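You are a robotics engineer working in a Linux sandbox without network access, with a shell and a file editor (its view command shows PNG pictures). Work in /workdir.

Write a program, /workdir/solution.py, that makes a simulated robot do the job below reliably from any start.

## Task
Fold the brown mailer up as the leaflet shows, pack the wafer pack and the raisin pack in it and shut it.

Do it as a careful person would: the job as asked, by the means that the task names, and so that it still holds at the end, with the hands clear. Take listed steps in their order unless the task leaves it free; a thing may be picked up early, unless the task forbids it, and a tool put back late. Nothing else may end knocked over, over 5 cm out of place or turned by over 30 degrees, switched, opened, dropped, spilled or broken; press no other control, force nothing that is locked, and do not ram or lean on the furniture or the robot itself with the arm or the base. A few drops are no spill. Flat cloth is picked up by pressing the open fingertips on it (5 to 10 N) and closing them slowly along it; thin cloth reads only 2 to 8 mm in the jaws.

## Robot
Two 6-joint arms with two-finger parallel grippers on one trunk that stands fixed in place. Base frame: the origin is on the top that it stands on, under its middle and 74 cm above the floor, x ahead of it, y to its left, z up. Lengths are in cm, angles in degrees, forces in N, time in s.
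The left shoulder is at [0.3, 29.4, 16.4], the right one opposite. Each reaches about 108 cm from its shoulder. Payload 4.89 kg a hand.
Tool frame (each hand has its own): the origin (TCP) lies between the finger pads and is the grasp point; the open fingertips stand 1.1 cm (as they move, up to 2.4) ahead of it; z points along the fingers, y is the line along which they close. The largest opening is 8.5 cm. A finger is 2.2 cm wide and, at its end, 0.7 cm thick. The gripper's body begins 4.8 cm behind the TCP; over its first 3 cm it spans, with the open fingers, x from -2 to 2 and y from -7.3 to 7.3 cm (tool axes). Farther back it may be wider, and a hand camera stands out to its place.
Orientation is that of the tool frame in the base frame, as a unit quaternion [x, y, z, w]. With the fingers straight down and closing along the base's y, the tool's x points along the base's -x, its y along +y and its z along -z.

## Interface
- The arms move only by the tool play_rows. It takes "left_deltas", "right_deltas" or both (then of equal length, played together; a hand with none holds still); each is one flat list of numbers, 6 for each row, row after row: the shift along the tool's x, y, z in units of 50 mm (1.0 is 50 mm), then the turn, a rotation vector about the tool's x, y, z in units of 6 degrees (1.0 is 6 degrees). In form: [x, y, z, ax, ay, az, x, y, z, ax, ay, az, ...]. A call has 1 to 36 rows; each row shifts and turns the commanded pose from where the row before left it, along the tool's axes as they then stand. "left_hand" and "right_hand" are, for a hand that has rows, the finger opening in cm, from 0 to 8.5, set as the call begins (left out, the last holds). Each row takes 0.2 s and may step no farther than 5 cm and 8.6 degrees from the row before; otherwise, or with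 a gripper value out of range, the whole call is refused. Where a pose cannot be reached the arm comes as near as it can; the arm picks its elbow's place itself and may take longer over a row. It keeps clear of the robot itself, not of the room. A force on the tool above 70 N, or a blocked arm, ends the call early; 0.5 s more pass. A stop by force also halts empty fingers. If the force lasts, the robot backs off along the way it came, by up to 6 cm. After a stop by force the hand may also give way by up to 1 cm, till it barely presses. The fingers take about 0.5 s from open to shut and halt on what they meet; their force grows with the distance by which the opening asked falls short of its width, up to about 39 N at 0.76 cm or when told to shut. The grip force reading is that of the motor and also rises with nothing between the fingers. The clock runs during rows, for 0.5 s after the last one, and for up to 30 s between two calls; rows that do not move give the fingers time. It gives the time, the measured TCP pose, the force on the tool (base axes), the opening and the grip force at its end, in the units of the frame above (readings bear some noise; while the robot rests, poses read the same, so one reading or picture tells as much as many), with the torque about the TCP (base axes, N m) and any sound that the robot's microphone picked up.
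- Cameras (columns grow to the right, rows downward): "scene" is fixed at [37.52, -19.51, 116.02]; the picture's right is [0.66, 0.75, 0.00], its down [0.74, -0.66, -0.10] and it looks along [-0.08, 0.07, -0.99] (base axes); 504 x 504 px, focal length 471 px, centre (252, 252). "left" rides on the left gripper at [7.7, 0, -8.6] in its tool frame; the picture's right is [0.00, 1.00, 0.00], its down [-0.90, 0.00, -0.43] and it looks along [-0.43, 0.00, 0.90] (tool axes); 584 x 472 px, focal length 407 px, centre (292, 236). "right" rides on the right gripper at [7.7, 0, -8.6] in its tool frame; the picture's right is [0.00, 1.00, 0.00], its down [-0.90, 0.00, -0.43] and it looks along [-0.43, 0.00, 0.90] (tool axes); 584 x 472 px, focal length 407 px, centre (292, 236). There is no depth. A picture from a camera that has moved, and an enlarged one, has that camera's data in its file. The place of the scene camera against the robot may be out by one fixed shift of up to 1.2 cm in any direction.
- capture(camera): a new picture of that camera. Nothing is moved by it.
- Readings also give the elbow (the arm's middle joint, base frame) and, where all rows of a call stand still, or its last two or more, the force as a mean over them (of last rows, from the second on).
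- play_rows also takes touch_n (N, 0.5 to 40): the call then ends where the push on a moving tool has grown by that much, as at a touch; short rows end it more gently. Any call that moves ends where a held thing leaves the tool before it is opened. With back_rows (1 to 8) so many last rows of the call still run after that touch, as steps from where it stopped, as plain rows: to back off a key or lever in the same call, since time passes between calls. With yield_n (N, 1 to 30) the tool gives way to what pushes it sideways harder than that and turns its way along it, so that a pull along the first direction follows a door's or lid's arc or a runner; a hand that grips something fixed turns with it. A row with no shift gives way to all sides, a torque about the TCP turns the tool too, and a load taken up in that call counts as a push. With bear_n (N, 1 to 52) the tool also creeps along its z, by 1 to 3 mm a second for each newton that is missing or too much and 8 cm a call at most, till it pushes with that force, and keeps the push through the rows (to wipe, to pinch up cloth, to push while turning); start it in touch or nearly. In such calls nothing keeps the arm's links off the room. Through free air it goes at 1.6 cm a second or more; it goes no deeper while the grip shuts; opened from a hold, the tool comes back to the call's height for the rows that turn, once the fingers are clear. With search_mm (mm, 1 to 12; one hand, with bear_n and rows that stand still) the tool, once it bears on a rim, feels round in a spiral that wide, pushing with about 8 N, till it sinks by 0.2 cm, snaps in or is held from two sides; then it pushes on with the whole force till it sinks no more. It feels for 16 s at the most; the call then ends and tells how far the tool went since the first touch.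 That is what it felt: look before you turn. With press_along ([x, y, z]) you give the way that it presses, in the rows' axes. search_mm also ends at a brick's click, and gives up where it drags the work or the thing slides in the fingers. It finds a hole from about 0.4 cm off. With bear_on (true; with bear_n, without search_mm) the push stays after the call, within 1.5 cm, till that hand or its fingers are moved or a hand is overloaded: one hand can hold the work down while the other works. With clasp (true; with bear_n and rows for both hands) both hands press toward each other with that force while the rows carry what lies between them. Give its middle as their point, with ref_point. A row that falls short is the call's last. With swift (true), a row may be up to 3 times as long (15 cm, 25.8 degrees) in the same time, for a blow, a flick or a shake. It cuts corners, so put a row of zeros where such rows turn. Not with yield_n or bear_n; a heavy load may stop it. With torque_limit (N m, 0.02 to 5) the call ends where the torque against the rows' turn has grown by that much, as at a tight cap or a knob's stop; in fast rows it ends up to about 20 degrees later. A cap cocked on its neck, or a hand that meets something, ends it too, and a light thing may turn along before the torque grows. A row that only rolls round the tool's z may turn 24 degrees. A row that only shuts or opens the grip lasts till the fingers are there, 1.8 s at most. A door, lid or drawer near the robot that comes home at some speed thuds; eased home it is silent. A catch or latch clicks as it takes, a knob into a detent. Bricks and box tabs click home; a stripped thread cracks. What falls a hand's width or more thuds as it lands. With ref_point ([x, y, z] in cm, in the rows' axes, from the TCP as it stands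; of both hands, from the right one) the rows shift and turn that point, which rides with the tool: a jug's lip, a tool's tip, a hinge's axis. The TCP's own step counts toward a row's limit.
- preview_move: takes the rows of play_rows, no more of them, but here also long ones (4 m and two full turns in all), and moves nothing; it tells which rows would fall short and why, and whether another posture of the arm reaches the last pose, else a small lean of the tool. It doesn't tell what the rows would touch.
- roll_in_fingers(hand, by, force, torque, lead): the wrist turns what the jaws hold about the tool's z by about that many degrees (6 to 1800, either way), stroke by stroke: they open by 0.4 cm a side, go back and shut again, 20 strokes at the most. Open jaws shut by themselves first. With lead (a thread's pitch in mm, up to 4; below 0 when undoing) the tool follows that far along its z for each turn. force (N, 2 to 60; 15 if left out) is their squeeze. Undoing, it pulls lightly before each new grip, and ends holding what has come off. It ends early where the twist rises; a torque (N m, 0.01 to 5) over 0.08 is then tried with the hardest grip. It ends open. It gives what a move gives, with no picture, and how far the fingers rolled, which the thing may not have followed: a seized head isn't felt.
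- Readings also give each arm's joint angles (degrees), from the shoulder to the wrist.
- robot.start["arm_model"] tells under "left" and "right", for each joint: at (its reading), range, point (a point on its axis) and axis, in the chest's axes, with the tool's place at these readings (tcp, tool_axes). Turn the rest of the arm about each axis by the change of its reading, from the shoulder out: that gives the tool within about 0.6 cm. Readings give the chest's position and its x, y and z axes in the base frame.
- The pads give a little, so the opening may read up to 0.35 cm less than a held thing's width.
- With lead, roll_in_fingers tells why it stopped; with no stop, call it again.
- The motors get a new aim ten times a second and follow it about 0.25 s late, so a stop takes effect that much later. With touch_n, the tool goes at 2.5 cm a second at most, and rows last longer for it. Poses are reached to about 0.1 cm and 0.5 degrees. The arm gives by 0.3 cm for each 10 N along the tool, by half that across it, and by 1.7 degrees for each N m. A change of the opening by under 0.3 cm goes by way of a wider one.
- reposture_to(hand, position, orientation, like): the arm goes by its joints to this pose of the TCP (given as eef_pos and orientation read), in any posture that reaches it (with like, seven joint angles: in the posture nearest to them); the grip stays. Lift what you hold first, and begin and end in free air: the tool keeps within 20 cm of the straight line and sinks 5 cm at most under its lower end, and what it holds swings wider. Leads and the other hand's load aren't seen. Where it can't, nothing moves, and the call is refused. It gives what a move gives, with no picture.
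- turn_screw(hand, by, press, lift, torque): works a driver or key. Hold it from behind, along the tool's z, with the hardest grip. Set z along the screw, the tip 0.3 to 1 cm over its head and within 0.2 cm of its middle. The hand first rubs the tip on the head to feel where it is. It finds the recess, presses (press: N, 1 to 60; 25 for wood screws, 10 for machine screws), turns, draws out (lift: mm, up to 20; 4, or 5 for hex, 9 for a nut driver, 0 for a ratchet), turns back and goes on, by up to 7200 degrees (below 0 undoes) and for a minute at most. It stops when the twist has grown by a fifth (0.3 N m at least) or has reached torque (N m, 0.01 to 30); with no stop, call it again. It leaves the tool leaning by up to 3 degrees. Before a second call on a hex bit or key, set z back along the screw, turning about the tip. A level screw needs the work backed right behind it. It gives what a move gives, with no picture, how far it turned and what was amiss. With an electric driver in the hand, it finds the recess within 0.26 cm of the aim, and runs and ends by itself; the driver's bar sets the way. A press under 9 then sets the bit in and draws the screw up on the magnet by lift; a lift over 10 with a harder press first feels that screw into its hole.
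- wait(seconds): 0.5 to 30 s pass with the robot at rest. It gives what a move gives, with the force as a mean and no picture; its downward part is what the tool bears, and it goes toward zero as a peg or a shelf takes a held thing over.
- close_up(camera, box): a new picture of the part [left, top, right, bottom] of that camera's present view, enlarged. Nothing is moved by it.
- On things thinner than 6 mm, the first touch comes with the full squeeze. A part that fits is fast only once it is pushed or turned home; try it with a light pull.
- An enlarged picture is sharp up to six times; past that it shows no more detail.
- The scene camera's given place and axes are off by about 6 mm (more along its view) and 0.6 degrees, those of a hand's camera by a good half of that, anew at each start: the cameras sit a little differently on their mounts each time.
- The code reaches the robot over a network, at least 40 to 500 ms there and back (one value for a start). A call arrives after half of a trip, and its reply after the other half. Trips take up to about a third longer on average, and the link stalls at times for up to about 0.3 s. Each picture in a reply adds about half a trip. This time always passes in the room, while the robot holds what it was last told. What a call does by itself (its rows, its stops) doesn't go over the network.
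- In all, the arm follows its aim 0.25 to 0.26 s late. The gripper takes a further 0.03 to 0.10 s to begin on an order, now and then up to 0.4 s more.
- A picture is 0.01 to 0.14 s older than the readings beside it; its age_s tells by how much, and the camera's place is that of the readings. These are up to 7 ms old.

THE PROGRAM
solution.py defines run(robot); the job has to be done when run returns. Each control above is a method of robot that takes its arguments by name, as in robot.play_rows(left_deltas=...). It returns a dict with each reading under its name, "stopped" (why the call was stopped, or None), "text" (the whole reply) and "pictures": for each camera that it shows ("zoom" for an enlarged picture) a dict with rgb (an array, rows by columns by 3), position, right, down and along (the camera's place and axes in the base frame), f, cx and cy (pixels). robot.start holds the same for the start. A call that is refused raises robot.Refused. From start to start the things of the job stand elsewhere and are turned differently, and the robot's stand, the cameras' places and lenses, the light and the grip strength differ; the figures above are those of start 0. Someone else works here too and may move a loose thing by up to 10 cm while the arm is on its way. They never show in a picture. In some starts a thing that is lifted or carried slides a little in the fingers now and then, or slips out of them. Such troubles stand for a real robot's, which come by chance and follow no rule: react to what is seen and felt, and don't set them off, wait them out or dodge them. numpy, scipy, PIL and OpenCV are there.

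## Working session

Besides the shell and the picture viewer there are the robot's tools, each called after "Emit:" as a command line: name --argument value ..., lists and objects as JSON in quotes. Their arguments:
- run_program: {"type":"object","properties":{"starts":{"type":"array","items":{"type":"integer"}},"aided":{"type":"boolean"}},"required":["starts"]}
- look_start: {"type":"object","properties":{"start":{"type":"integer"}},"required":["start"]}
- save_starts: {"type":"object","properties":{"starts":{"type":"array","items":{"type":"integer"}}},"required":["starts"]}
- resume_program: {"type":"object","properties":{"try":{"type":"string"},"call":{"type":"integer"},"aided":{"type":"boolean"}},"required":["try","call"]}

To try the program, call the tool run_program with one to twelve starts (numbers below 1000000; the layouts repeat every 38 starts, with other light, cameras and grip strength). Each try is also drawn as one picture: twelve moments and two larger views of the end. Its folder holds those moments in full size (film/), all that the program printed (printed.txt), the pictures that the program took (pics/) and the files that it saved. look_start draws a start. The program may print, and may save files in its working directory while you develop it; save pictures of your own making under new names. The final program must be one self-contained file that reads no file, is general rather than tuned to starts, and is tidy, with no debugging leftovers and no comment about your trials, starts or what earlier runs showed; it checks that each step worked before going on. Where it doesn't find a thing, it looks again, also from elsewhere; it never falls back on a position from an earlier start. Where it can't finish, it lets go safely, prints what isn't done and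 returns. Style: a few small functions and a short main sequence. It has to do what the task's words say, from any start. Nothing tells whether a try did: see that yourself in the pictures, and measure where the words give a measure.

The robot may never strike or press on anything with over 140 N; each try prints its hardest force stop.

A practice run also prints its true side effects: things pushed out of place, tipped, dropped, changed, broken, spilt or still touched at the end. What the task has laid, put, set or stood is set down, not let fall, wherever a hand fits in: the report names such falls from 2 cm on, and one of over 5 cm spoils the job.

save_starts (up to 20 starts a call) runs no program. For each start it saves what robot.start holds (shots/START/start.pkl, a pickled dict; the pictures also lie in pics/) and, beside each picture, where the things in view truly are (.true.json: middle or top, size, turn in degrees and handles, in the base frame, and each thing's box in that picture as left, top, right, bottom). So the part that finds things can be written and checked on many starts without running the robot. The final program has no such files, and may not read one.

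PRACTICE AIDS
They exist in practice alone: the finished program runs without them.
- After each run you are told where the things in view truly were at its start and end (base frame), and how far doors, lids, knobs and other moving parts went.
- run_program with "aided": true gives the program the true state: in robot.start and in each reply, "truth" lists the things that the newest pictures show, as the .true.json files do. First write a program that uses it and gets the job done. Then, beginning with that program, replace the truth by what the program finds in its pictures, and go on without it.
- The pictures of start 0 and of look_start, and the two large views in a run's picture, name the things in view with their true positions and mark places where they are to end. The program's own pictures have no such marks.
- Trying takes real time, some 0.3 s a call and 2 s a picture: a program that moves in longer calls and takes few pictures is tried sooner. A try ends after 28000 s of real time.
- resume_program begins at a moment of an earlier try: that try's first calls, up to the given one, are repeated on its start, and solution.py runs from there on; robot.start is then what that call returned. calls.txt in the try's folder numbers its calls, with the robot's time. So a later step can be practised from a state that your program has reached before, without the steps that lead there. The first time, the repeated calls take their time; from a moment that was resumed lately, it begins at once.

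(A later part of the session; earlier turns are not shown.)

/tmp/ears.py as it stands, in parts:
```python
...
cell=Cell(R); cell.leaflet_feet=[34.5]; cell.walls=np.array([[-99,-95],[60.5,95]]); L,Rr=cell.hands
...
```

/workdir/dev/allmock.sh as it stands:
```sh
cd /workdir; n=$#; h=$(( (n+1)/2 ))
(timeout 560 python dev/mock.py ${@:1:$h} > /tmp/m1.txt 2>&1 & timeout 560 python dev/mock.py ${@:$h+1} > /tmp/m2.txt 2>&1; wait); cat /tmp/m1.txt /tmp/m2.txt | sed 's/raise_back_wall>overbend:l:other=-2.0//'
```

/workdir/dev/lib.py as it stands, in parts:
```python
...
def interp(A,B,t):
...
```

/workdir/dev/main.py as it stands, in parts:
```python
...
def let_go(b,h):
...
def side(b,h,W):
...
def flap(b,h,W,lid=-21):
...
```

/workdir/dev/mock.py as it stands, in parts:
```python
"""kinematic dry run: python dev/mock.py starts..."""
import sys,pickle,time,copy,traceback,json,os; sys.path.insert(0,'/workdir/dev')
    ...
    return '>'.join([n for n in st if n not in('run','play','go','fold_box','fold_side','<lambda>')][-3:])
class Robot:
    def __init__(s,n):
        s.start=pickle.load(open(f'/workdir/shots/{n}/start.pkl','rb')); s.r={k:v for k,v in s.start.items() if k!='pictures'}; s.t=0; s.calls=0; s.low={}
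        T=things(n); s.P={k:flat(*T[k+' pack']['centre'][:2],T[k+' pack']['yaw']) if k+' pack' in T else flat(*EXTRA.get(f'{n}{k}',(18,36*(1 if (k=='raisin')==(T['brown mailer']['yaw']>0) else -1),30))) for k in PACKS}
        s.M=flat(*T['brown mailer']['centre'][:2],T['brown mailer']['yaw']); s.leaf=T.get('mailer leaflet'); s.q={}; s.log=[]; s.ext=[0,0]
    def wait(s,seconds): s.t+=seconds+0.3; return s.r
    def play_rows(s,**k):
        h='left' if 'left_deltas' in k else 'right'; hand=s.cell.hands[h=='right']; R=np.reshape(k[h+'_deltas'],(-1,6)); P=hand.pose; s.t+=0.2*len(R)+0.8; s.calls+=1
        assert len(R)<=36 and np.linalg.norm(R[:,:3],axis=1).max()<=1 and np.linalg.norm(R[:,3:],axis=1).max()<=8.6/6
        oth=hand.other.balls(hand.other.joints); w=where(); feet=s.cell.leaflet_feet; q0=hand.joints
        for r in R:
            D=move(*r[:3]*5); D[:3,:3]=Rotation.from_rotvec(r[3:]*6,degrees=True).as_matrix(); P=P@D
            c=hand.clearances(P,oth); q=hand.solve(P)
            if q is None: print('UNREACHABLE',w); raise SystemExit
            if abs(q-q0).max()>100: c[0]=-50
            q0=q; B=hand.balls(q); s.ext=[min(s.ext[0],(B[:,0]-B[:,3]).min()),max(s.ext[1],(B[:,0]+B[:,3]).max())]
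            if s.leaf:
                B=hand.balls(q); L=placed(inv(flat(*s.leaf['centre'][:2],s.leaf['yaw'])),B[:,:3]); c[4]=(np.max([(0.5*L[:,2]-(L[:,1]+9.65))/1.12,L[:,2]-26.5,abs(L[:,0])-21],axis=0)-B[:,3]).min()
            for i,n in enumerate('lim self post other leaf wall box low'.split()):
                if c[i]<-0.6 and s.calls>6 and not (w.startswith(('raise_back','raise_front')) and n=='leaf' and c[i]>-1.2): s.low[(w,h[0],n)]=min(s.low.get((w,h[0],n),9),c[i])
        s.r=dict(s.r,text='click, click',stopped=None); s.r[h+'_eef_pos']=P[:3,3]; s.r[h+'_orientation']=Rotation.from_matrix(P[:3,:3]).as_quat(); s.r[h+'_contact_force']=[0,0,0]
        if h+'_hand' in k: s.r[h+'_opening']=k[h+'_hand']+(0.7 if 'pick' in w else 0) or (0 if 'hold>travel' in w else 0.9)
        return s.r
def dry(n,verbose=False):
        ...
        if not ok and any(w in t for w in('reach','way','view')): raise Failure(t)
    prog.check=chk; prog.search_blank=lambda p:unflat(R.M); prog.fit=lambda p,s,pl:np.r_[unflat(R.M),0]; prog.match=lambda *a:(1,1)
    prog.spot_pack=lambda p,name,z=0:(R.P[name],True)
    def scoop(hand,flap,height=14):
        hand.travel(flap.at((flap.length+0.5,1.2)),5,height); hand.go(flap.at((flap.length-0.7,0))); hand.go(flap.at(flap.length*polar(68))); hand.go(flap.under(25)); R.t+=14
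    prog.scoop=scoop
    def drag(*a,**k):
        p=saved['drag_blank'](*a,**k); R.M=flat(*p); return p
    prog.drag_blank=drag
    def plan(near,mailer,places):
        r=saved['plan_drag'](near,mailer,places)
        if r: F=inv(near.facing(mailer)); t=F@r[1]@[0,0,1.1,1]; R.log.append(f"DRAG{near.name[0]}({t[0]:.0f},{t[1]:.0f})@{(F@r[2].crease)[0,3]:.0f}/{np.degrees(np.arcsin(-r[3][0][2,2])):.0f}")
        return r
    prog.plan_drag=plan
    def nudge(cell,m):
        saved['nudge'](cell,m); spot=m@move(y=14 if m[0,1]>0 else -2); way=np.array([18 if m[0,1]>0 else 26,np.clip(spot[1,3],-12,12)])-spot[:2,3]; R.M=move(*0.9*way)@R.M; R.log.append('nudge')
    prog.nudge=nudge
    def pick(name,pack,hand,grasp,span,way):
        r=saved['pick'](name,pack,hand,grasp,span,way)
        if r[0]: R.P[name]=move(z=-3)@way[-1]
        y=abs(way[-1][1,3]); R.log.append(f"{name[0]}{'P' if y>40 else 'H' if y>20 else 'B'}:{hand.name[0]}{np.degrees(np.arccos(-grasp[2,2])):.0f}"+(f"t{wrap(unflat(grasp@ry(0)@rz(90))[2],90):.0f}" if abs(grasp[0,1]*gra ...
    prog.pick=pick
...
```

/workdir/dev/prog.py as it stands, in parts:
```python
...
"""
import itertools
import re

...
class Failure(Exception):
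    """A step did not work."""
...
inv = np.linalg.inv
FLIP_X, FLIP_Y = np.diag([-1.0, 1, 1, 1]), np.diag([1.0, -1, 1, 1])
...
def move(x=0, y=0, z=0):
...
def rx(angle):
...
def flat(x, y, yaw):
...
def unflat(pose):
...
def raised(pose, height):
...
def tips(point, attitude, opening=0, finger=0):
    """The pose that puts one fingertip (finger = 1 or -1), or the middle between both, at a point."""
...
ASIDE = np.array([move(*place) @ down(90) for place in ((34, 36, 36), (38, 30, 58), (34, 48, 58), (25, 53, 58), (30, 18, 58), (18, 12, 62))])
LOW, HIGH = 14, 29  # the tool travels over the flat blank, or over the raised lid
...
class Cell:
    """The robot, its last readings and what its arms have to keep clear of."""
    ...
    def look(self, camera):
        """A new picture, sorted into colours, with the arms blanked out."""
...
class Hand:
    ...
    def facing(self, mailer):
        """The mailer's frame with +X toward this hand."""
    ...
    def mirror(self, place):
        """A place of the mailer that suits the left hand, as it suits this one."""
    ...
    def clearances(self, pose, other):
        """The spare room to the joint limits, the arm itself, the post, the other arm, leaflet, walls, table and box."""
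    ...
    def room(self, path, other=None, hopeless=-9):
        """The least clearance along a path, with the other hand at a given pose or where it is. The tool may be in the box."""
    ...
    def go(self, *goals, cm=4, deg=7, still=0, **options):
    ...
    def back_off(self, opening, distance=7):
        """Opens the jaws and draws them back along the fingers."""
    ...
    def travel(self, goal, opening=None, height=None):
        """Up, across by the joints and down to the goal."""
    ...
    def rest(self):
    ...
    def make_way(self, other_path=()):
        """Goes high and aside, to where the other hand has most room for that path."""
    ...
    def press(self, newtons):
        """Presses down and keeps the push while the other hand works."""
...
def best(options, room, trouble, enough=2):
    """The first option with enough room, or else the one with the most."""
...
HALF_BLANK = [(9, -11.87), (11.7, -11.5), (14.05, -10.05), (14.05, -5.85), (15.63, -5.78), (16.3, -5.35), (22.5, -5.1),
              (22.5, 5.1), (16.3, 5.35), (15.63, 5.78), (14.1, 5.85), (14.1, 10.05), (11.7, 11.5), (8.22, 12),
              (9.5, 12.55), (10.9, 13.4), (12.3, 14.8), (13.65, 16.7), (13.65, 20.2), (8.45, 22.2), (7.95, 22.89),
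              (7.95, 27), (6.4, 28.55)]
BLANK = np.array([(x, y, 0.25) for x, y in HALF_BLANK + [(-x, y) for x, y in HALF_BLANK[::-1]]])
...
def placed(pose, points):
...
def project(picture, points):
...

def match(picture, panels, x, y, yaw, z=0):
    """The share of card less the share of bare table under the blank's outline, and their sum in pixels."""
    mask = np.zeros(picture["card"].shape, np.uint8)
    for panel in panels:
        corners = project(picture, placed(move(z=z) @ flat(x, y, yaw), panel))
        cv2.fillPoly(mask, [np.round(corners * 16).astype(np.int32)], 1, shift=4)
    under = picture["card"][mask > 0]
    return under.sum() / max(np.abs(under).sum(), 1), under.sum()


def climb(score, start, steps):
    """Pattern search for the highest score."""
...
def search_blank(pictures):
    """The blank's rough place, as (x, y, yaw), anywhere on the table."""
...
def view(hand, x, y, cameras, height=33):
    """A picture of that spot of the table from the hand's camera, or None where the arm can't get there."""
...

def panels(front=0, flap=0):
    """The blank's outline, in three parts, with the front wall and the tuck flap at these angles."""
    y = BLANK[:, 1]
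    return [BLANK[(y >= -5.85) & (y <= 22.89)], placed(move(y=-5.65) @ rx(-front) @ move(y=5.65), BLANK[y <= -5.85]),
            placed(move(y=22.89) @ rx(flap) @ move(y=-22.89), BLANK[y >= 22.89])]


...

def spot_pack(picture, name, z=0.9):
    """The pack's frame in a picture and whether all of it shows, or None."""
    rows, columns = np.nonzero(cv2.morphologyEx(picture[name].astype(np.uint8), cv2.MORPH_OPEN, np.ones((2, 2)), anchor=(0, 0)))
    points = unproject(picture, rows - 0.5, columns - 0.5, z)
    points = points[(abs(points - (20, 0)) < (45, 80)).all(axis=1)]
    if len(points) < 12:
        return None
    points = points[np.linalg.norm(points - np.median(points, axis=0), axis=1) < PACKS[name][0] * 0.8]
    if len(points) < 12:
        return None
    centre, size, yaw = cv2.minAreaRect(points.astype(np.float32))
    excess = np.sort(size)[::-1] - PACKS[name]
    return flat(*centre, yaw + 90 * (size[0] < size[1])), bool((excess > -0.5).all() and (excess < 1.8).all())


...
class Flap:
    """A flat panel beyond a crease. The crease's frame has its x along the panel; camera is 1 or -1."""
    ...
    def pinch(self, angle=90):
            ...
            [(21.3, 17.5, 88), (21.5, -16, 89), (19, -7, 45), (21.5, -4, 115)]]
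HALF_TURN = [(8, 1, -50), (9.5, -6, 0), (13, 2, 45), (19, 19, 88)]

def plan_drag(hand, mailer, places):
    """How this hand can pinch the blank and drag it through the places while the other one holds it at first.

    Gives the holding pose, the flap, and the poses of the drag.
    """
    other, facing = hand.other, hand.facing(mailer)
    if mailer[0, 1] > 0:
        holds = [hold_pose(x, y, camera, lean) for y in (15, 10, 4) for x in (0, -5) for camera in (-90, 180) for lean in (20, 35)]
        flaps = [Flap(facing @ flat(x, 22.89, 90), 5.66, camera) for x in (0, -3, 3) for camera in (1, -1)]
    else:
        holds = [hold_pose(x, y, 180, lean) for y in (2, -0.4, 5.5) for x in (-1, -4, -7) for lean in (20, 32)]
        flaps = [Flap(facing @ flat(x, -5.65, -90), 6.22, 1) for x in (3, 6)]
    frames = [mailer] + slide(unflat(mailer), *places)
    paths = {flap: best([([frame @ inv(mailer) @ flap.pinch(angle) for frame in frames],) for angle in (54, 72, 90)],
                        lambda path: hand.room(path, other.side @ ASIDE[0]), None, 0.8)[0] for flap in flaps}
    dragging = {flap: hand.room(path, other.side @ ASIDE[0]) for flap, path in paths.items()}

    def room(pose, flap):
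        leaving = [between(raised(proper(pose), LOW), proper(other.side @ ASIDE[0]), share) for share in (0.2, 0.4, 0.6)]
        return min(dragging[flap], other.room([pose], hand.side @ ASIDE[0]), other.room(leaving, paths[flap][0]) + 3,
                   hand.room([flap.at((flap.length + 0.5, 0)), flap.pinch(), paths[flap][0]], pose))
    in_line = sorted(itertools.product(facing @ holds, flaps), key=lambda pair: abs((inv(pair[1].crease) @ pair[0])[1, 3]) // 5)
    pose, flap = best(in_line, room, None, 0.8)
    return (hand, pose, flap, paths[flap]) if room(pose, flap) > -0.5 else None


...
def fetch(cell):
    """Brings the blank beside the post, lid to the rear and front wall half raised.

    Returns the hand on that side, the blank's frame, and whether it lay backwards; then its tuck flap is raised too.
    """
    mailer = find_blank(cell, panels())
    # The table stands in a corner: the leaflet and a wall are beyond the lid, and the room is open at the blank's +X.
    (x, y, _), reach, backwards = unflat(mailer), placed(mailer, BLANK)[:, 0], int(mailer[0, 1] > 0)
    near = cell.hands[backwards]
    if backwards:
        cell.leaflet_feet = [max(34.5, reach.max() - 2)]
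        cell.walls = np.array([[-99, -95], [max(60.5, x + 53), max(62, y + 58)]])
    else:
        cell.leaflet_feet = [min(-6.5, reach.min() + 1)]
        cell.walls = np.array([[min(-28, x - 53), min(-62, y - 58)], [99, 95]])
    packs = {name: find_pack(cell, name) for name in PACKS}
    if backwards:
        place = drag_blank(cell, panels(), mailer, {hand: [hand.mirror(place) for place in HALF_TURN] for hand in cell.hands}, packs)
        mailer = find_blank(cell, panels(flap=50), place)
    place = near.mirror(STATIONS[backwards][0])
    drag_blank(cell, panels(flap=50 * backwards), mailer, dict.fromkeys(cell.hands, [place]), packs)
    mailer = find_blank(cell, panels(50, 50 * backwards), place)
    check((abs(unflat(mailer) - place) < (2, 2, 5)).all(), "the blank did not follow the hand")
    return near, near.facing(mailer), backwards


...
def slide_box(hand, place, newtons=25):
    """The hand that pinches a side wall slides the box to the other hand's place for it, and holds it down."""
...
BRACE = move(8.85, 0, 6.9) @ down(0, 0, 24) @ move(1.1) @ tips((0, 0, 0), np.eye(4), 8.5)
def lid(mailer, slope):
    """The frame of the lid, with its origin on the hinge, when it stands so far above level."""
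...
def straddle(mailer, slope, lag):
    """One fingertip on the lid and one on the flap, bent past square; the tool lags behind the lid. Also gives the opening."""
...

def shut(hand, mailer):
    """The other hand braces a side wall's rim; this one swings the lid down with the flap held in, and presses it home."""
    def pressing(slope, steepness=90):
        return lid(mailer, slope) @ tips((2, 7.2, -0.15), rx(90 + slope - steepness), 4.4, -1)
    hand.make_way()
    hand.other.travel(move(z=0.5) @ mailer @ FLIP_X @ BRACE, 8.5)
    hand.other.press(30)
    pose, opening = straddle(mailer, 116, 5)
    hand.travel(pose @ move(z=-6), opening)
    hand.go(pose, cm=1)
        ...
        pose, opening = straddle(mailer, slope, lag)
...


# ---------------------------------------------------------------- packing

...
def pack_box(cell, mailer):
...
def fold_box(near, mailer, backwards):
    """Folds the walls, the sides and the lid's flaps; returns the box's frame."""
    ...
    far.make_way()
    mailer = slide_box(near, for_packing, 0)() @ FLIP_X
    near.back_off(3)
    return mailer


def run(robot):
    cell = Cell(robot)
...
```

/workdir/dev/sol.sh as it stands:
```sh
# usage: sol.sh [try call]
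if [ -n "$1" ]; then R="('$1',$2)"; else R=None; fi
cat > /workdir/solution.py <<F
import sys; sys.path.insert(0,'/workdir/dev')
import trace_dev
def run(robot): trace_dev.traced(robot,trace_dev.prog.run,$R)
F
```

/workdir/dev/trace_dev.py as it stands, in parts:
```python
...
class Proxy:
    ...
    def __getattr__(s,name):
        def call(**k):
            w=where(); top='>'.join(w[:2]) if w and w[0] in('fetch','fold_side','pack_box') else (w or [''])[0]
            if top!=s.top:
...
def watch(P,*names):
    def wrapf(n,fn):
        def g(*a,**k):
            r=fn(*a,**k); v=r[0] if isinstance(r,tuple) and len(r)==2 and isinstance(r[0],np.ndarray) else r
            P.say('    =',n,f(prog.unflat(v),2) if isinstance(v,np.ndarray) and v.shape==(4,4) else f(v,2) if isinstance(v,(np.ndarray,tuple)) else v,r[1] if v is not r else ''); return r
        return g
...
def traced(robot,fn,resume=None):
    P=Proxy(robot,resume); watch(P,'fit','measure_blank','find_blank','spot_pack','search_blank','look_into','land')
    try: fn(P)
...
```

```bash
cd /workdir && python - <<'E'
s=open('dev/prog.py').read()
s=s.replace("""    paths = {flap: best([([frame @ inv(mailer) @ flap.pinch(angle) for frame in frames],) for angle in (54, 72, 90)],
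                        lambda path: hand.room(path, other.side @ ASIDE[0]), None, 0.8)[0] for flap in flaps}
    dragging = {flap: hand.room(path, other.side @ ASIDE[0]) for flap, path in paths.items()}
""","""
    def spare(path):
        return hand.room(path + [raised(path[-1], LOW)], other.side @ ASIDE[0])
    paths = {flap: best([([frame @ inv(mailer) @ flap.pinch(angle) for frame in frames],) for angle in (54, 72, 90)],
                        spare, None, 0.8)[0] for flap in flaps}
    dragging = {flap: spare(path) for flap, path in paths.items()}
""")
open('dev/prog.py','w').write(s)
E
bash dev/allmock.sh 3 8 18 35; sed -n '/^30[0-9] /,$p' runs/076_start5/log.txt | cut -c1-170 | tail -n +8
```

```text
3 ok x-29..52 773s 286 calls cpu 15 nudge DRAGl(0,10)@3/90 DRAGl(-1,6)@3/72 rP:r42 wB:l30 rB:r8 | drag_blank>hold>travel:r:other=-1.3 raise_back_wall>overbend:r:other=-2.0
8 FAIL no clear way for the left arm @fetch>drag>drag_blank>make_way>travel>route x-24..62 165s 65 calls cpu 28 wP:l30 rP:l15 nudge DRAGr(-0,10)@0/90 | 
18 ok x-29..58 768s 290 calls cpu 11 DRAGl(-5,15)@0/90 rP:l15 DRAGl(-1,6)@3/72 wB:l30 rH:r15 rB:l0 | drag_blank>hold>travel:r:other=-1.6 drag_blank>make_way>travel:r:other=-1.7 raise_back_wall>overbend:r:other=-2.0
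35 ok x-29..52 755s 288 calls cpu 12 DRAGl(-5,15)@0/90 rP:r15 DRAGl(-1,6)@3/72 wB:l30 rH:r15 rB:l0 | drag_blank>make_way>travel:r:other=-1.7 drag_blank>hold>travel:r:other=-1.6 raise_back_wall>overbend:r:other=-2.0
307 fold_wing wait   | 
308 fold_wing   r:30.4,-9.6,12.0 F0,-0,1 o4.98 | llw=99 
309 make_way>travel   r:34.1,-36.0,36.1 F-0,0,1 o4.98 | 
310 make_way>travel   r:33.9,-36.0,35.9 F-1,0,-0 o4.98 | 
311 slide_box   l:22.0,14.6,4.0 F0,-0,1 o0.92 | 
312 slide_box   l:29.6,11.8,4.3 F-0,0,-1 o0.92 | M(25.0,4.0,0.5,65 tilt1) 
313 back_off>grip   l:29.5,11.8,4.3 F0,-0,0 o3.07 | M(24.9,4.0,0.2,65) rwt=88 
314 back_off   l:32.6,10.3,10.2 F0,-0,-1 o3.07 | 
315 make_way>travel   l:33.9,35.9,36.1 F0,-0,-1 o3.07 | 
316 make_way>travel   l:34.0,36.0,36.1 F1,0,-1 o3.07 | 
317 move_pack>find_pack capture scene  | 
    = spot_pack 27.76,-45.23,0.85 True
318 pick>travel   r:31.1,-45.1,13.9 F0,-0,0 o8.47 | 
319 pick>travel   r:31.2,-45.2,13.5 F1,0,0 o8.47 | 
320 move_pack>pick capture right  | 
    = spot_pack 28.09,-45.55,0.04 True
321 move_pack>pick   r:29.5,-45.6,5.8 F0,-1,0 o8.47 | 
322 move_pack>pick   r:28.6,-45.6,3.0 F0,1,1 o8.47 | 
323 pick>grip   r:28.6,-45.6,2.9 F0,-1,1 o3.93 | W(28.0,-45.6,0.9,180) 
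324 deliver>carry   r:25.1,4.7,11.7 F-0,-1,-1 o3.93 | W(24.9,4.1,9.7,-115) 
325 deliver>carry   r:25.2,4.4,4.1 F1,-0,-1 o3.93 | W(24.9,3.8,2.2,-115) 
326 deliver>carry   r:25.2,4.5,3.2 F0,0,0 o3.93 | W(25.0,3.9,1.2,-115) !! touch 6
327 move_pack>deliver   r:25.2,4.5,3.4 F0,-1,-1 o3.93 | W(25.0,3.9,1.4,-115) 
328 deliver>grip   r:25.2,4.5,3.4 F-1,-0,-0 o4.81 | W(25.0,3.9,1.2,-115) 
329 move_pack>deliver   r:28.8,2.6,12.2 F0,1,0 o4.81 | 
330 deliver>look_into capture right  | 
    = spot_pack 24.88,4.18,64.97 True
    = look_into 0.11,0.18 
331 push_back>travel   r:28.2,2.5,14.1 F1,-0,0 o0.0 | 
332 push_back>travel   r:28.2,2.5,11.3 F0,0,-0 o0.0 | 
333 pack_box>push_back   r:28.2,2.5,3.3 F1,0,0 o0.0 | 
334 pack_box>push_back   r:27.1,2.9,4.3 F0,0,-0 o0.0 | W(22.8,5.0,1.2,-115) 
335 pack_box>push_back   r:28.1,2.4,12.4 F0,0,-0 o0.0 | 
336 move_pack>find_pack capture scene  | 
    = spot_pack 27.44,45.98,89.57 True
337 make_way>travel   r:34.0,-35.8,35.8 F-0,0,-0 o0.0 | 
338 make_way>travel   r:33.9,-36.0,36.1 F-0,-1,-0 o0.0 | 
339 pick>travel   l:29.1,46.1,14.1 F-0,0,1 o8.49 | 
340 pick>travel   l:29.3,45.9,13.3 F0,-0,-1 o8.49 | 
341 move_pack>pick capture left  | 
    = spot_pack 28.19,45.60,90.29 True
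342 move_pack>pick   l:28.8,45.4,5.3 F0,0,-0 o8.49 | 
343 move_pack>pick   l:28.4,45.5,2.5 F0,-1,-0 o8.49 | 
344 pick>grip   l:28.4,45.5,2.5 F-0,0,1 o6.2 | R(28.0,45.6,0.9,-90) 
345 deliver>carry   l:27.7,2.7,11.1 F0,0,-0 o6.2 | R(27.3,2.9,9.5,-115) 
346 deliver>carry   l:27.8,2.5,3.7 F1,-0,-0 o6.2 | R(27.4,2.7,2.1,-115) 
347 deliver>carry   l:27.7,2.7,2.8 F0,-0,-0 o6.2 | R(27.3,2.8,1.2,-115) !! touch 6
348 move_pack>deliver   l:26.9,3.0,2.9 F0,0,-0 o6.2 | R(26.5,3.1,1.3,-115) 
349 deliver>grip   l:26.9,3.0,2.9 F1,0,0 o7.0 | 
350 move_pack>deliver   l:28.9,2.3,12.2 F0,-1,0 o7.0 | 
351 deliver>look_into capture left  | 
    = spot_pack 26.54,2.97,64.92 True
    = look_into -0.28,-1.83 
352 make_way>travel   l:34.1,35.9,35.9 F-0,1,-1 o7.0 | 
353 make_way>travel   l:34.0,36.0,36.0 F1,-1,-0 o7.0 | 
354 shut>travel   r:20.5,-5.5,28.9 F-0,0,0 o8.53 | 
355 shut>travel   r:20.9,-5.1,7.9 F-0,1,-1 o8.53 | 
356 shut>press   r:21.0,-5.1,7.5 F-1,-0,7 o8.54 | 
357 shut>press   r:21.1,-5.0,7.4 F-4,-4,32 o8.54 | lfe=91 lbe=91 
358 shut>travel   l:13.1,11.6,29.2 F0,0,0 o3.07 | 
359 shut>travel   l:13.4,11.6,23.4 F-1,-1,-0 o3.07 | 
360 shut   l:16.4,10.4,18.3 F0,1,3 o3.11 | tf=102 lid=-16 
361 shut   l:20.5,8.5,19.1 F0,0,5 o3.11 | lid=5 
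362 shut   l:23.9,6.9,17.9 F0,-2,3 o3.21 | lid=24 
363 shut   l:26.7,5.6,15.7 F-0,1,3 o3.37 | lid=42 
364 shut   l:28.7,4.7,12.8 F2,-1,3 o3.85 | tf=96 lid=60 
365 shut   l:29.3,4.4,9.8 F2,-2,2 o4.46 | W(22.8,5.0,1.2,-114) lid=77 
366 shut   l:28.7,4.7,10.1 F-1,0,3 o4.36 | tf=89 lid=85 
367 shut   l:28.8,4.6,8.8 F-0,0,2 o4.36 | lid=95 tf=83 
368 shut   l:28.8,4.7,12.7 F-0,0,-0 o4.3 | 
369 make_way>travel   l:34.0,36.0,36.0 F-1,0,-0 o4.3 | 
370 make_way>travel   l:34.0,36.1,35.9 F-1,-1,-1 o4.3 | 
371 make_way>travel   r:34.1,-35.5,35.2 F-1,0,0 o8.54 | 
372 make_way>travel   r:34.0,-36.0,36.0 F-0,1,1 o8.54 | 
```

```bash
cd /workdir && cat > /tmp/t1.py <<'E'
import sys; sys.path.insert(0,'/tmp')
from ears import *
cell.walls=np.array([[-99,-95],[60.5,68]])
for place in (19,19,88),(19,17,88),(19,15,88),(19,17,80),(20,16,85),(18,16,85),(19,14,80):
  for x in (0,3,-3):
    for cam in (1,-1):
        f=Flap(flat(*place)@flat(x,22.89,90),5.66,cam)
        c=np.min([L.clearances(p,np.empty((0,4))) for p in (f.pinch(),raised(f.pinch(),LOW))],axis=0)
        if c[0]>0: print(place,x,cam,c[[0,1,2,5]])
E
python /tmp/t1.py
```

```text
(19, 19, 88) 0 1 [ 4.5  1.2  4.6 -6.1]
(19, 19, 88) 0 -1 [ 5.5  0.3  9.4 -6.1]
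(19, 19, 88) 3 1 [  2.8  -0.8   7.2 -10.1]
(19, 19, 88) 3 -1 [  2.8  -3.   12.2 -10.1]
(19, 19, 88) -3 1 [ 3.   3.5  2.1 -2. ]
(19, 19, 88) -3 -1 [ 8.6  3.5  6.7 -2. ]
(19, 17, 88) 0 1 [ 3.6  2.7  2.9 -3.4]
(19, 17, 88) 0 -1 [ 7.5  2.4  7.6 -3.4]
(19, 17, 88) 3 1 [ 4.5  0.4  5.4 -7.5]
(19, 17, 88) 3 -1 [ 4.5 -0.8 10.3 -7.5]
(19, 17, 88) -3 1 [2.4 4.8 0.6 0.7]
(19, 17, 88) -3 -1 [10.9  4.8  5.   0.7]
(19, 15, 88) 0 1 [ 2.9  4.1  1.3 -0.7]
(19, 15, 88) 0 -1 [ 9.7  4.1  5.8 -0.7]
(19, 15, 88) 3 1 [ 4.3  1.9  3.7 -4.8]
(19, 15, 88) 3 -1 [ 6.4  1.3  8.5 -4.8]
(19, 15, 88) -3 1 [ 1.9  6.2 -0.7  3.4]
(19, 15, 88) -3 -1 [13.4  6.2  3.1  3.4]
(19, 17, 80) 0 1 [ 4.2  0.3  5.9 -7.8]
(19, 17, 80) 0 -1 [ 4.2 -0.8 10.6 -7.8]
(19, 17, 80) 3 1 [  1.8  -1.7   8.5 -11.5]
(19, 17, 80) 3 -1 [  1.8  -4.2  13.3 -11.5]
(19, 17, 80) -3 1 [ 7.4  2.6  3.7 -3.6]
(19, 17, 80) -3 -1 [ 7.4  2.5  8.  -3.6]
(20, 16, 85) 0 1 [ 6.9  2.2  2.8 -3.9]
(20, 16, 85) 0 -1 [ 6.9  2.   7.6 -3.9]
(20, 16, 85) 3 1 [ 3.8 -0.   5.4 -7.9]
(20, 16, 85) 3 -1 [ 3.8 -1.4 10.3 -7.9]
(20, 16, 85) -3 1 [7.5 4.5 0.6 0.2]
(20, 16, 85) -3 -1 [10.3  4.5  4.9  0.2]
(18, 16, 85) 0 1 [ 4.4  2.9  3.6 -3.4]
(18, 16, 85) 0 -1 [ 7.7  2.7  8.1 -3.4]
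(18, 16, 85) 3 1 [ 4.6  0.6  6.  -7.5]
(18, 16, 85) 3 -1 [ 4.6 -0.6 10.7 -7.5]
(18, 16, 85) -3 1 [3.1 5.  1.5 0.8]
(18, 16, 85) -3 -1 [11.2  5.   5.5  0.8]
(19, 14, 80) 0 1 [ 7.2  2.5  3.4 -3.7]
(19, 14, 80) 0 -1 [ 7.2  2.4  7.8 -3.7]
(19, 14, 80) 3 1 [ 4.1  0.1  5.7 -7.8]
(19, 14, 80) 3 -1 [ 4.1 -0.9 10.4 -7.8]
(19, 14, 80) -3 1 [10.3  4.7  1.4  0.4]
(19, 14, 80) -3 -1 [10.7  4.7  5.2  0.4]
```

```bash
cd /workdir && sed -i 's/(13, 2, 45), (19, 19, 88)\]/(13, 1, 45), (19, 15, 88)]/; s/max(62, y + 58)/max(62, y + 60)/; s/min(-62, y - 58)/min(-62, y - 60)/; s/paths\[flap\]\[0\]) + 3,/paths[flap][0]) + 2,/' dev/prog.py && bash dev/allmock.sh 3 8 17 18 27 33 35 36 37 22 | sed 's/raise_back_wall>overbend:.:other=-2.0//'
```

```text
3 ok x-29..52 766s 284 calls cpu 18 nudge DRAGl(-5,15)@-0/90 DRAGl(-1,6)@3/72 rP:r42 wB:l30 rB:r8 | drag_blank>make_way>travel:r:other=-1.7 
8 ok x-29..62 823s 315 calls cpu 15 wP:l30 rP:l15 nudge DRAGl(-5,15)@0/90 DRAGl(-1,6)@3/72 wB:l30 rH:r15 rB:l0 | drag_blank>make_way>travel:r:other=-1.7 
17 ok x-29..52 782s 297 calls cpu 16 wP:l15 rP:r42 nudge DRAGr(-5,15)@-0/90 DRAGr(-1,6)@3/72 wB:l15 rB:r8 | drag_blank>make_way>travel:l:other=-1.7  fold_ears>travel:r:leaf=-0.9 fold_ears:r:leaf=-0.7 fold_tuck_flap:r:leaf=-1.9 shut>travel:l:wall=-0.6 make_way>travel:l:wall=-0.6
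18 ok x-29..58 762s 288 calls cpu 14 DRAGl(-5,15)@0/90 rP:l15 DRAGl(-1,6)@3/72 wB:l30 rH:r15 rB:l0 | drag_blank>hold>travel:r:other=-1.1 drag_blank>make_way>travel:r:other=-1.7 
27 ok x-29..53 782s 300 calls cpu 13 DRAGl(-5,15)@0/90 wP:l30 rP:r15 DRAGl(-1,6)@3/72 wB:l30 rH:r15 rB:l0 | drag_blank>make_way>travel:r:other=-1.7 
33 ok x-29..52 728s 271 calls cpu 13 DRAGl(-5,15)@0/90 rP:r15 DRAGl(-1,6)@3/72 wB:l30 rB:r8 | drag_blank>make_way>travel:r:other=-1.7 
35 ok x-29..52 750s 286 calls cpu 13 DRAGl(-5,15)@0/90 rP:r15 DRAGl(-1,6)@3/72 wB:l30 rH:r15 rB:l0 | drag_blank>make_way>travel:r:other=-1.7 
36 ok x-29..63 782s 297 calls cpu 15 wP:r30 rP:r30 nudge DRAGr(-5,15)@0/90 DRAGr(-1,6)@3/54 wB:l15 rB:r8 | drag_blank>make_way>travel:l:other=-1.7  shut>travel:l:wall=-0.6 make_way>travel:l:wall=-0.6
37 ok x-29..52 739s 284 calls cpu 12 DRAGr(-5,15)@0/90 wP:l15 rP:r42 DRAGr(-1,6)@3/72 wB:l15 rB:r8 | drag_blank>make_way>travel:l:other=-1.9  shut>travel:l:wall=-0.6 make_way>travel:l:wall=-0.6
22 ok x-29..58 650s 249 calls cpu 7 DRAGr(-1,5)@3/54 rP:l15 wB:r0 rB:l8 | 
```

```bash
cd /workdir && python - <<'E'
s=open('dev/prog.py').read()
# shapes take a fourth, free parameter
s=s.replace('''def match(picture, panels, x, y, yaw, z=0):
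    """The share of card less the share of bare table under the blank's outline, and their sum in pixels."""
    mask = np.zeros(picture["card"].shape, np.uint8)
    for panel in panels:
        corners = project(picture, placed(move(z=z) @ flat(x, y, yaw), panel))''','''def match(picture, shape, x, y, yaw, free):
    """The share of card less the share of bare table under a shape's outline, and their sum in pixels."""
    mask = np.zeros(picture["card"].shape, np.uint8)
    for panel in shape(free):
        corners = project(picture, placed(flat(x, y, yaw), panel))''')
a=s.index('def panels('); b=s.index('def spot_pack(')
s=s[:a]+'''def blank_shape(front=0, flap=0):
    """The blank with front wall and tuck flap at these angles. Its free parameter is its height, for the camera's errors."""
    y = BLANK[:, 1]
    panels = [BLANK[(y >= -5.85) & (y <= 22.89)], placed(move(y=-5.65) @ rx(-front) @ move(y=5.65), BLANK[y <= -5.85]),
              placed(move(y=22.89) @ rx(flap) @ move(y=-22.89), BLANK[y >= 22.89])]
    return lambda z: [panel + (0, 0, z) for panel in panels]


def box_shape(slope):
    """The folded box. Its free parameter is by how much its lid stands higher than that, in units of 8 degrees."""
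    foot = np.array([(9.45, -5.8, 0), (9.45, 5.8, 0), (-9.45, 5.8, 0), (-9.45, -5.8, 0)])
    rim = foot * (1, 1.11, 1) + (0, 0, 6.4)
    body = [rim] + [np.array([foot[i - 1], foot[i], rim[i], rim[i - 1]]) for i in range(4)]
    plate = np.array([(8.3, 0, 0), (8.3, 1, 0), (-8.3, 1, 0), (-8.3, 0, 0)])
    wing = np.array([(8.3, y - 11.93, x - 8.3) for x, y in HALF_BLANK[13:20]])
    top = [plate * (1, 10.96, 1), wing, wing * (-1, 1, 1), placed(move(y=10.96) @ rx(65), plate * (0.9, 5.66, 1))]
    return lambda more: body + [placed(lid(np.eye(4), max(slope + 8 * more, 0)), panel)
                                for panel in top[:1 if slope + 8 * more < 20 else 4]]


def fit(picture, shape, place):
    """The x, y, yaw and free parameter near a place at which the shape covers most card."""
    return climb(lambda *p: match(picture, shape, *p)[1], (*place, 0)[:4], (1, 1, 2, 1))


def measure(hand, place, shapes):
    """The best fitting shape's index and fit from two opposite views, in which the camera's own errors cancel, or None."""
    hand.other.make_way()
    pictures = []
    for camera in np.array([90, -90]) * hand.side[1, 1]:
        pictures.append(view(hand, *(flat(*place) @ move(y=5))[:2, 3], [camera]))
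        if not pictures[-1]:
            return None
    fits = np.array([[fit(picture, shape, place) for picture in pictures] for shape in shapes])
    scores = np.array([[match(picture, shape, *p) for picture, p in zip(pictures, pair)] for shape, pair in zip(shapes, fits)])
    index = scores[:, :, 1].sum(axis=1).argmax()
    if scores[index, :, 0].min() > 0.92 and np.ptp(fits[index, :, :3], axis=0).max() < 2.5:
        return index, fits[index].mean(axis=0)
    return None


def find_blank(cell, shape, place=None):
    """The blank's frame, looked for first where it is expected."""
    for attempt in range(5):
        if place is None:
            for hand in cell.hands:
                hand.rest()
            pictures = [cell.look(camera) for camera in ("scene", "left", "right")]
            pictures.append(attempt and view(cell.hands[attempt % 2], 18, 0, (90, -90), 45))
            place = search_blank([picture for picture in pictures if picture])
        found, place = measure(cell.hands[(attempt + int(place[1] > 0)) % 2], place, [shape]), None
        if found:
            return flat(*found[1][:3])
    raise Failure("the blank was not found")


def find_box(hand, mailer, slopes):
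    """The box's frame, which stays as given unless it is seen to be off, and its lid's slope, which is near one of these."""
    place = unflat(mailer)
    for attempt in range(3):
        found = measure(hand.other if attempt == 1 else hand, place, [box_shape(slope) for slope in slopes])
        if found:
            index, (*place, more) = found
            moved = (abs(place - unflat(mailer)) > (0.6, 0.6, 3)).any()
            return flat(*place) if moved else mailer, slopes[index] + 8 * more
        hand.make_way()
        place = fit(hand.cell.look("scene"), box_shape(slopes[0]), place)[:3]
    raise Failure("the box was not found")


'''+s[b:]
s=s.replace("panels()","blank_shape()").replace("panels(flap","blank_shape(flap").replace("panels(50","blank_shape(50")
a=s.index('def shut('); b=s.index('# ---------------------------------------------------------------- packing')
s=s[:a]+'''def swing_lid(hand, mailer, start):
    """The other hand braces a side wall's rim; this one swings the lid down with the flap held in, and presses it home."""
    def pressing(slope, steepness=90):
        return lid(mailer, slope) @ tips((2, 7.2, -0.15), rx(90 + slope - steepness), 4.4, -1)

    def at(slope):
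        return straddle(mailer, slope, np.interp(slope, (18, 35, 95), (45, 35, 5)))
    hand.make_way()
    hand.other.travel(move(z=0.5) @ mailer @ FLIP_X @ BRACE, 8.5)
    hand.other.press(30)
    pose, opening = at(start)
    hand.travel(pose @ move(z=-6), opening)
    hand.go(pose, cm=1)
    for slope in [slope for slope in (95, 75, 55, 35, 18) if slope < start - 9]:
        hand.go(at(slope + 9)[0], at(slope)[0], cm=1.2, opening=at(slope)[1])
    hand.go(pressing(14, 75), pressing(10), cm=0.7, deg=5)
    hand.go(pressing(-0.5), cm=0.4, still=5)
    hand.go(move(z=4) @ hand.aim, cm=0.8)
    hand.make_way()


def shut(hand, mailer):
    """Swings the lid down until it is seen to stay there."""
    mailer, slope = find_box(hand, mailer, [114])
    for _ in range(3):
        swing_lid(hand, hand.facing(mailer), max(slope, 28) + 2)
        mailer, slope = find_box(hand, mailer, [0, 30, 60])
        if slope < 15:
            return
    raise Failure("the lid does not stay down")


'''+s[b:]
a=s.index('def run(')
s=s[:a]+'''def let_go(cell):
    """Sets down what a hand still carries, opens both hands and draws them back."""
    for hand in cell.hands:
        with contextlib.suppress(Failure, cell.robot.Refused):
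            hand.aim = hand.pose
            if hand.opening > 3 and cell.reading[hand.name + "_finger_force"] > 10:
                hand.go(move(z=2 - hand.aim[2, 3]) @ hand.aim, cm=0.5, touch_n=3)
            hand.back_off(min(hand.opening + 2, 8.5), 5)
            hand.make_way()


def run(robot):
    cell = Cell(robot)
    undone = ["folding the mailer", "packing it", "shutting it"]
    try:
        near, mailer, backwards = fetch(cell)
        mailer = fold_box(near, mailer, backwards)
        undone.pop(0)
        pack_box(cell, mailer)
        undone.pop(0)
        shut(near, mailer)
        near.make_way()
    except (Failure, robot.Refused) as trouble:
        let_go(cell)
        print(f"Not done: {', '.join(undone)} ({trouble})")
'''
s=s.replace("import itertools\n","import contextlib\nimport itertools\n")
s=s.replace("""    mailer = slide_box(near, for_packing, 0)() @ FLIP_X
    near.back_off(3)
    return mailer
""","""    mailer = slide_box(near, for_packing, 0)()
    near.back_off(3)
    return flat(*unflat(mailer if near.name == "right" else mailer @ FLIP_X))
""")
open('dev/prog.py','w').write(s)
E
grep -n "def slide_box" -A 12 dev/prog.py; grep -n "def holding" -A5 dev/prog.py
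```

```text
1019:def slide_box(hand, place, newtons=25):
1020-    """The hand that pinches a side wall slides the box to the other hand's place for it, and holds it down."""
1021-    mailer = hand.other.side @ flat(*place)
1022-    if hand.force[2] > 8:
1023-        hand.go(move(z=0.03 * hand.force[2]) @ hand.aim, cm=0.3, still=2)
1024-    hand.aim = hand.pose
1025-    hand.go(mailer @ WALL_HOLD, cm=2, deg=4)
1026-    check(hand.opening > 0.7, "the box slipped from the jaws")
1027-    if newtons:
1028-        hand.press(newtons)
1029-    return hand.holding(mailer)
1030-
1031-
339:    def holding(self, mailer):
340-        """A function that gives the mailer's frame as this hand gives way with it."""
341-        start = self.pose
342-        return lambda: move(*(self.pose - start)[:2, 3]) @ mailer
343-
344-
```

```bash
cd /workdir && python - <<'E'
s=open('dev/prog.py').read()
s=s.replace("""    mailer = slide_box(near, for_packing, 0)()
    near.back_off(3)
    return flat(*unflat(mailer if near.name == "right" else mailer @ FLIP_X))
""","""    slide_box(near, for_packing, 0)
    near.back_off(3)
    return flat(*far.mirror(for_packing))
""")
open('dev/prog.py','w').write(s)
m=open('dev/mock.py').read()
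m=m.replace("    prog.drag_blank=drag\n","""    prog.drag_blank=drag
    def pack(cell,m): R.M=m; saved['pack_box'](cell,m)
    prog.pack_box=pack
    def lg(cell): raise
    prog.let_go=lg
""").replace("class Robot:\n","class Robot:\n    class Refused(Exception): pass\n")
open('dev/mock.py','w').write(m)
t=open('dev/trace_dev.py').read()
t=t.replace("watch(P,'fit','measure_blank','find_blank','spot_pack','search_blank','look_into','land')","""watch(P,'fit','find_box','find_blank','spot_pack','search_blank','look_into','land','bear_on_edge')
    lg=prog.let_go
    def let_go(cell):
        e=sys.exc_info()[1]; print('FAILED at call',P.n,repr(e),'@','>'.join(f'{x.name}:{x.lineno}' for x in traceback.extract_tb(e.__traceback__)[1:])); lg(cell)
    prog.let_go=let_go""")
t=t.replace("f(v,2) if isinstance(v,(np.ndarray,tuple)) else v","f([np.nan if x is None else x for x in v],2) if isinstance(v,(np.ndarray,tuple)) else v")
t=t.replace("w[0] in('fetch','fold_side','pack_box')","w[0] in('fetch','fold_side','pack_box','shut')")
open('dev/trace_dev.py','w').write(t)
E
bash dev/allmock.sh 33 0; bash dev/sol.sh
```

```text
33 ok x-29..52 765s 283 calls cpu 12 DRAGl(-5,15)@0/90 rP:r15 DRAGl(-1,6)@3/72 wB:l30 rB:r8 | drag_blank>make_way>travel:r:other=-1.7 raise_back_wall>overbend:r:other=-2.0
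0 ok x-29..61 699s 264 calls cpu 9 DRAGl(-1,2)@6/54 rP:l30 wB:r30 rB:l8 | 
```

Emit:
run_program --starts '[71]' --aided true

```text
start 71: the program ran to its end; ended at 328 s after 154 calls; force stops 1, the hardest at 70 N; side effects: mailer flap is still touched; picture: runs/079_start71/film.png
truly, at the start (base frame, cm): brown mailer middle [0.9, 17.6, 0.2], turned -107.0 degrees; wafer pack middle [29.2, 49.3, 0.9], turned 37.0 degrees; brown mailer inside top [1.3, 17.5, 0.3], turned -107.0 degrees; raisin pack middle [7.9, -20.4, 0.9], turned 50.0 degrees; mailer leaflet middle [46.0, 3.1, 13.3], turned -89.0 degrees; brown mailer tuck flap middle [25.5, 10.2, 0.2], turned to -0.0 degrees (shut 90.0, open 0.0)
truly, at the end (base frame, cm): brown mailer middle [25.4, -19.0, 0.2], turned 104.0 degrees; wafer pack middle [29.2, 49.3, 0.9], turned 37.0 degrees; brown mailer inside top [25.0, -19.1, 0.3], turned 104.0 degrees; raisin pack middle [28.4, -45.4, 0.9], turned 55.0 degrees; brown mailer left lid wing middle [20.9, -31.0, 11.7], turned to -1.4 degrees (shut 90.0, open 0.0); brown mailer tuck flap middle [15.9, -21.5, 19.5], turned to 2.7 degrees (shut 90.0, open 0.0); brown mailer lid middle [18.4, -20.8, 11.6], turned to -20.5 degrees (shut 90.0, open 0.0); brown mailer left front ear middle [34.9, -28.0, 3.2], turned to -34.1 degrees (shut 90.0, open 0.0); brown mailer left back ear middle [21.4, -31.4, 3.2], turned to -35.2 degrees (shut 90.0, open 0.0); brown mailer left inner wall middle [30.3, -37.8, 0.2], turned to -0.0 degrees (shut 90.0, open 0.0); brown mailer left wall top middle [29.4, -34.5, 0.2], turned to -0.1 degrees (shut 90.0, open 0.0); brown mailer left outer wall middle [28.6, -31.1, 0.2], turned to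 0.1 degrees (shut 90.0, open 0.0); brown mailer front wall middle [30.8, -17.6, 3.3], turned to 91.9 degrees (shut 90.0, open 0.0); brown mailer back wall middle [20.0, -20.4, 3.3], turned to 91.4 degrees (shut 90.0, open 0.0); brown mailer right lid wing middle [15.7, -10.6, 11.7], turned to 0.6 degrees (shut 90.0, open 0.0); brown mailer right front ear middle [29.4, -6.5, 3.2], turned to -34.0 degrees (shut 90.0, open 0.0)
truly, parts that move: brown mailer tuck flap turns from 90 (shut) to 0 (open) degrees: -0 at the start, -21.1 to 90.4 on the way, 2.7 at the end; brown mailer left lid wing turns from 90 (shut) to 0 (open) degrees: 0 at the start, -1.4 to 0.1 on the way, -1.4 at the end; brown mailer lid turns from 90 (shut) to 0 (open) degrees: -0 at the start, -47.4 to 8 on the way, -20.5 at the end; brown mailer left back ear turns from 90 (shut) to 0 (open) degrees: 0 at the start, -68.2 to 0.1 on the way, -35.2 at the end; brown mailer back wall turns from 90 (shut) to 0 (open) degrees: -0 at the start, -0.1 to 158 on the way, 91.4 at the end; brown mailer left wall top turns from 90 (shut) to 0 (open) degrees: 0 at the start, -0.1 to 0.1 on the way, -0.1 at the end; brown mailer left outer wall turns from 90 (shut) to 0 (open) degrees: -0 at the start, -0 to 0.4 on the way, 0.1 at the end; brown mailer left inner wall turns from 90 (shut) to 0 (open) degrees: 0 at the start, 0 to 0 on the way, -0 at the end
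[1-15] 23s fetch>find_blank M(0.9,17.6,0.2,-107) W(29.2,49.3,0.9,37) R(7.9,-20.4,0.9,50) Leaf(46.0,3.1,13.3,-89)
[16-22] 39s fetch>find_pack
[23-63] 123s fetch>drag_blank R(28.1,-45.2,0.9,60) tf=53 M(20.3,14.7,0.2,88)
[64-71] 143s fetch>find_blank
[72-95] 192s fetch>drag_blank fw=44 M(20.4,-17.7,0.2,92)
[96-101] 201s fetch>find_blank tf=41
[102-126] 263s raise_back_wall tf=1 lid=-19 bw=90 rbe=-35 M(20.6,-17.8,0.2,92) lbe=-68
[127-140] 295s raise_front_wall lbe=-35 fw=93 rfe=-34 lfe=-34
[141-142] 299s rest
   ! 145 ['hold', 'travel'] stopped in row 7 (right hand): the force on the tool passed its limit at 70 N (the readings are from after the stop); the commanded pose is now the measured one
FAILED at call 145 Failure('the right arm was stopped: stopped in row 7 (right hand): the force on the tool passed its limit at 70 N (the readings are from after the stop); the commanded pose is now the measured one') @ fold_box:1162>hold:751>travel:321>go:305>play:300>check:22
[143-145] 312s hold M(24.9,-18.9,0.2,102) bw=95 lid=-22 tf=3
Not done: folding the mailer, packing it, shutting it (the right arm was stopped: stopped in row 7 (right hand): the force on the tool passed its limit at 70 N (the readings are from after the stop); the commanded pose is now the measured one)
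[146-154] 328s let_go M(25.4,-19.0,0.2,104) R(28.4,-45.4,0.9,55) bw=91
```

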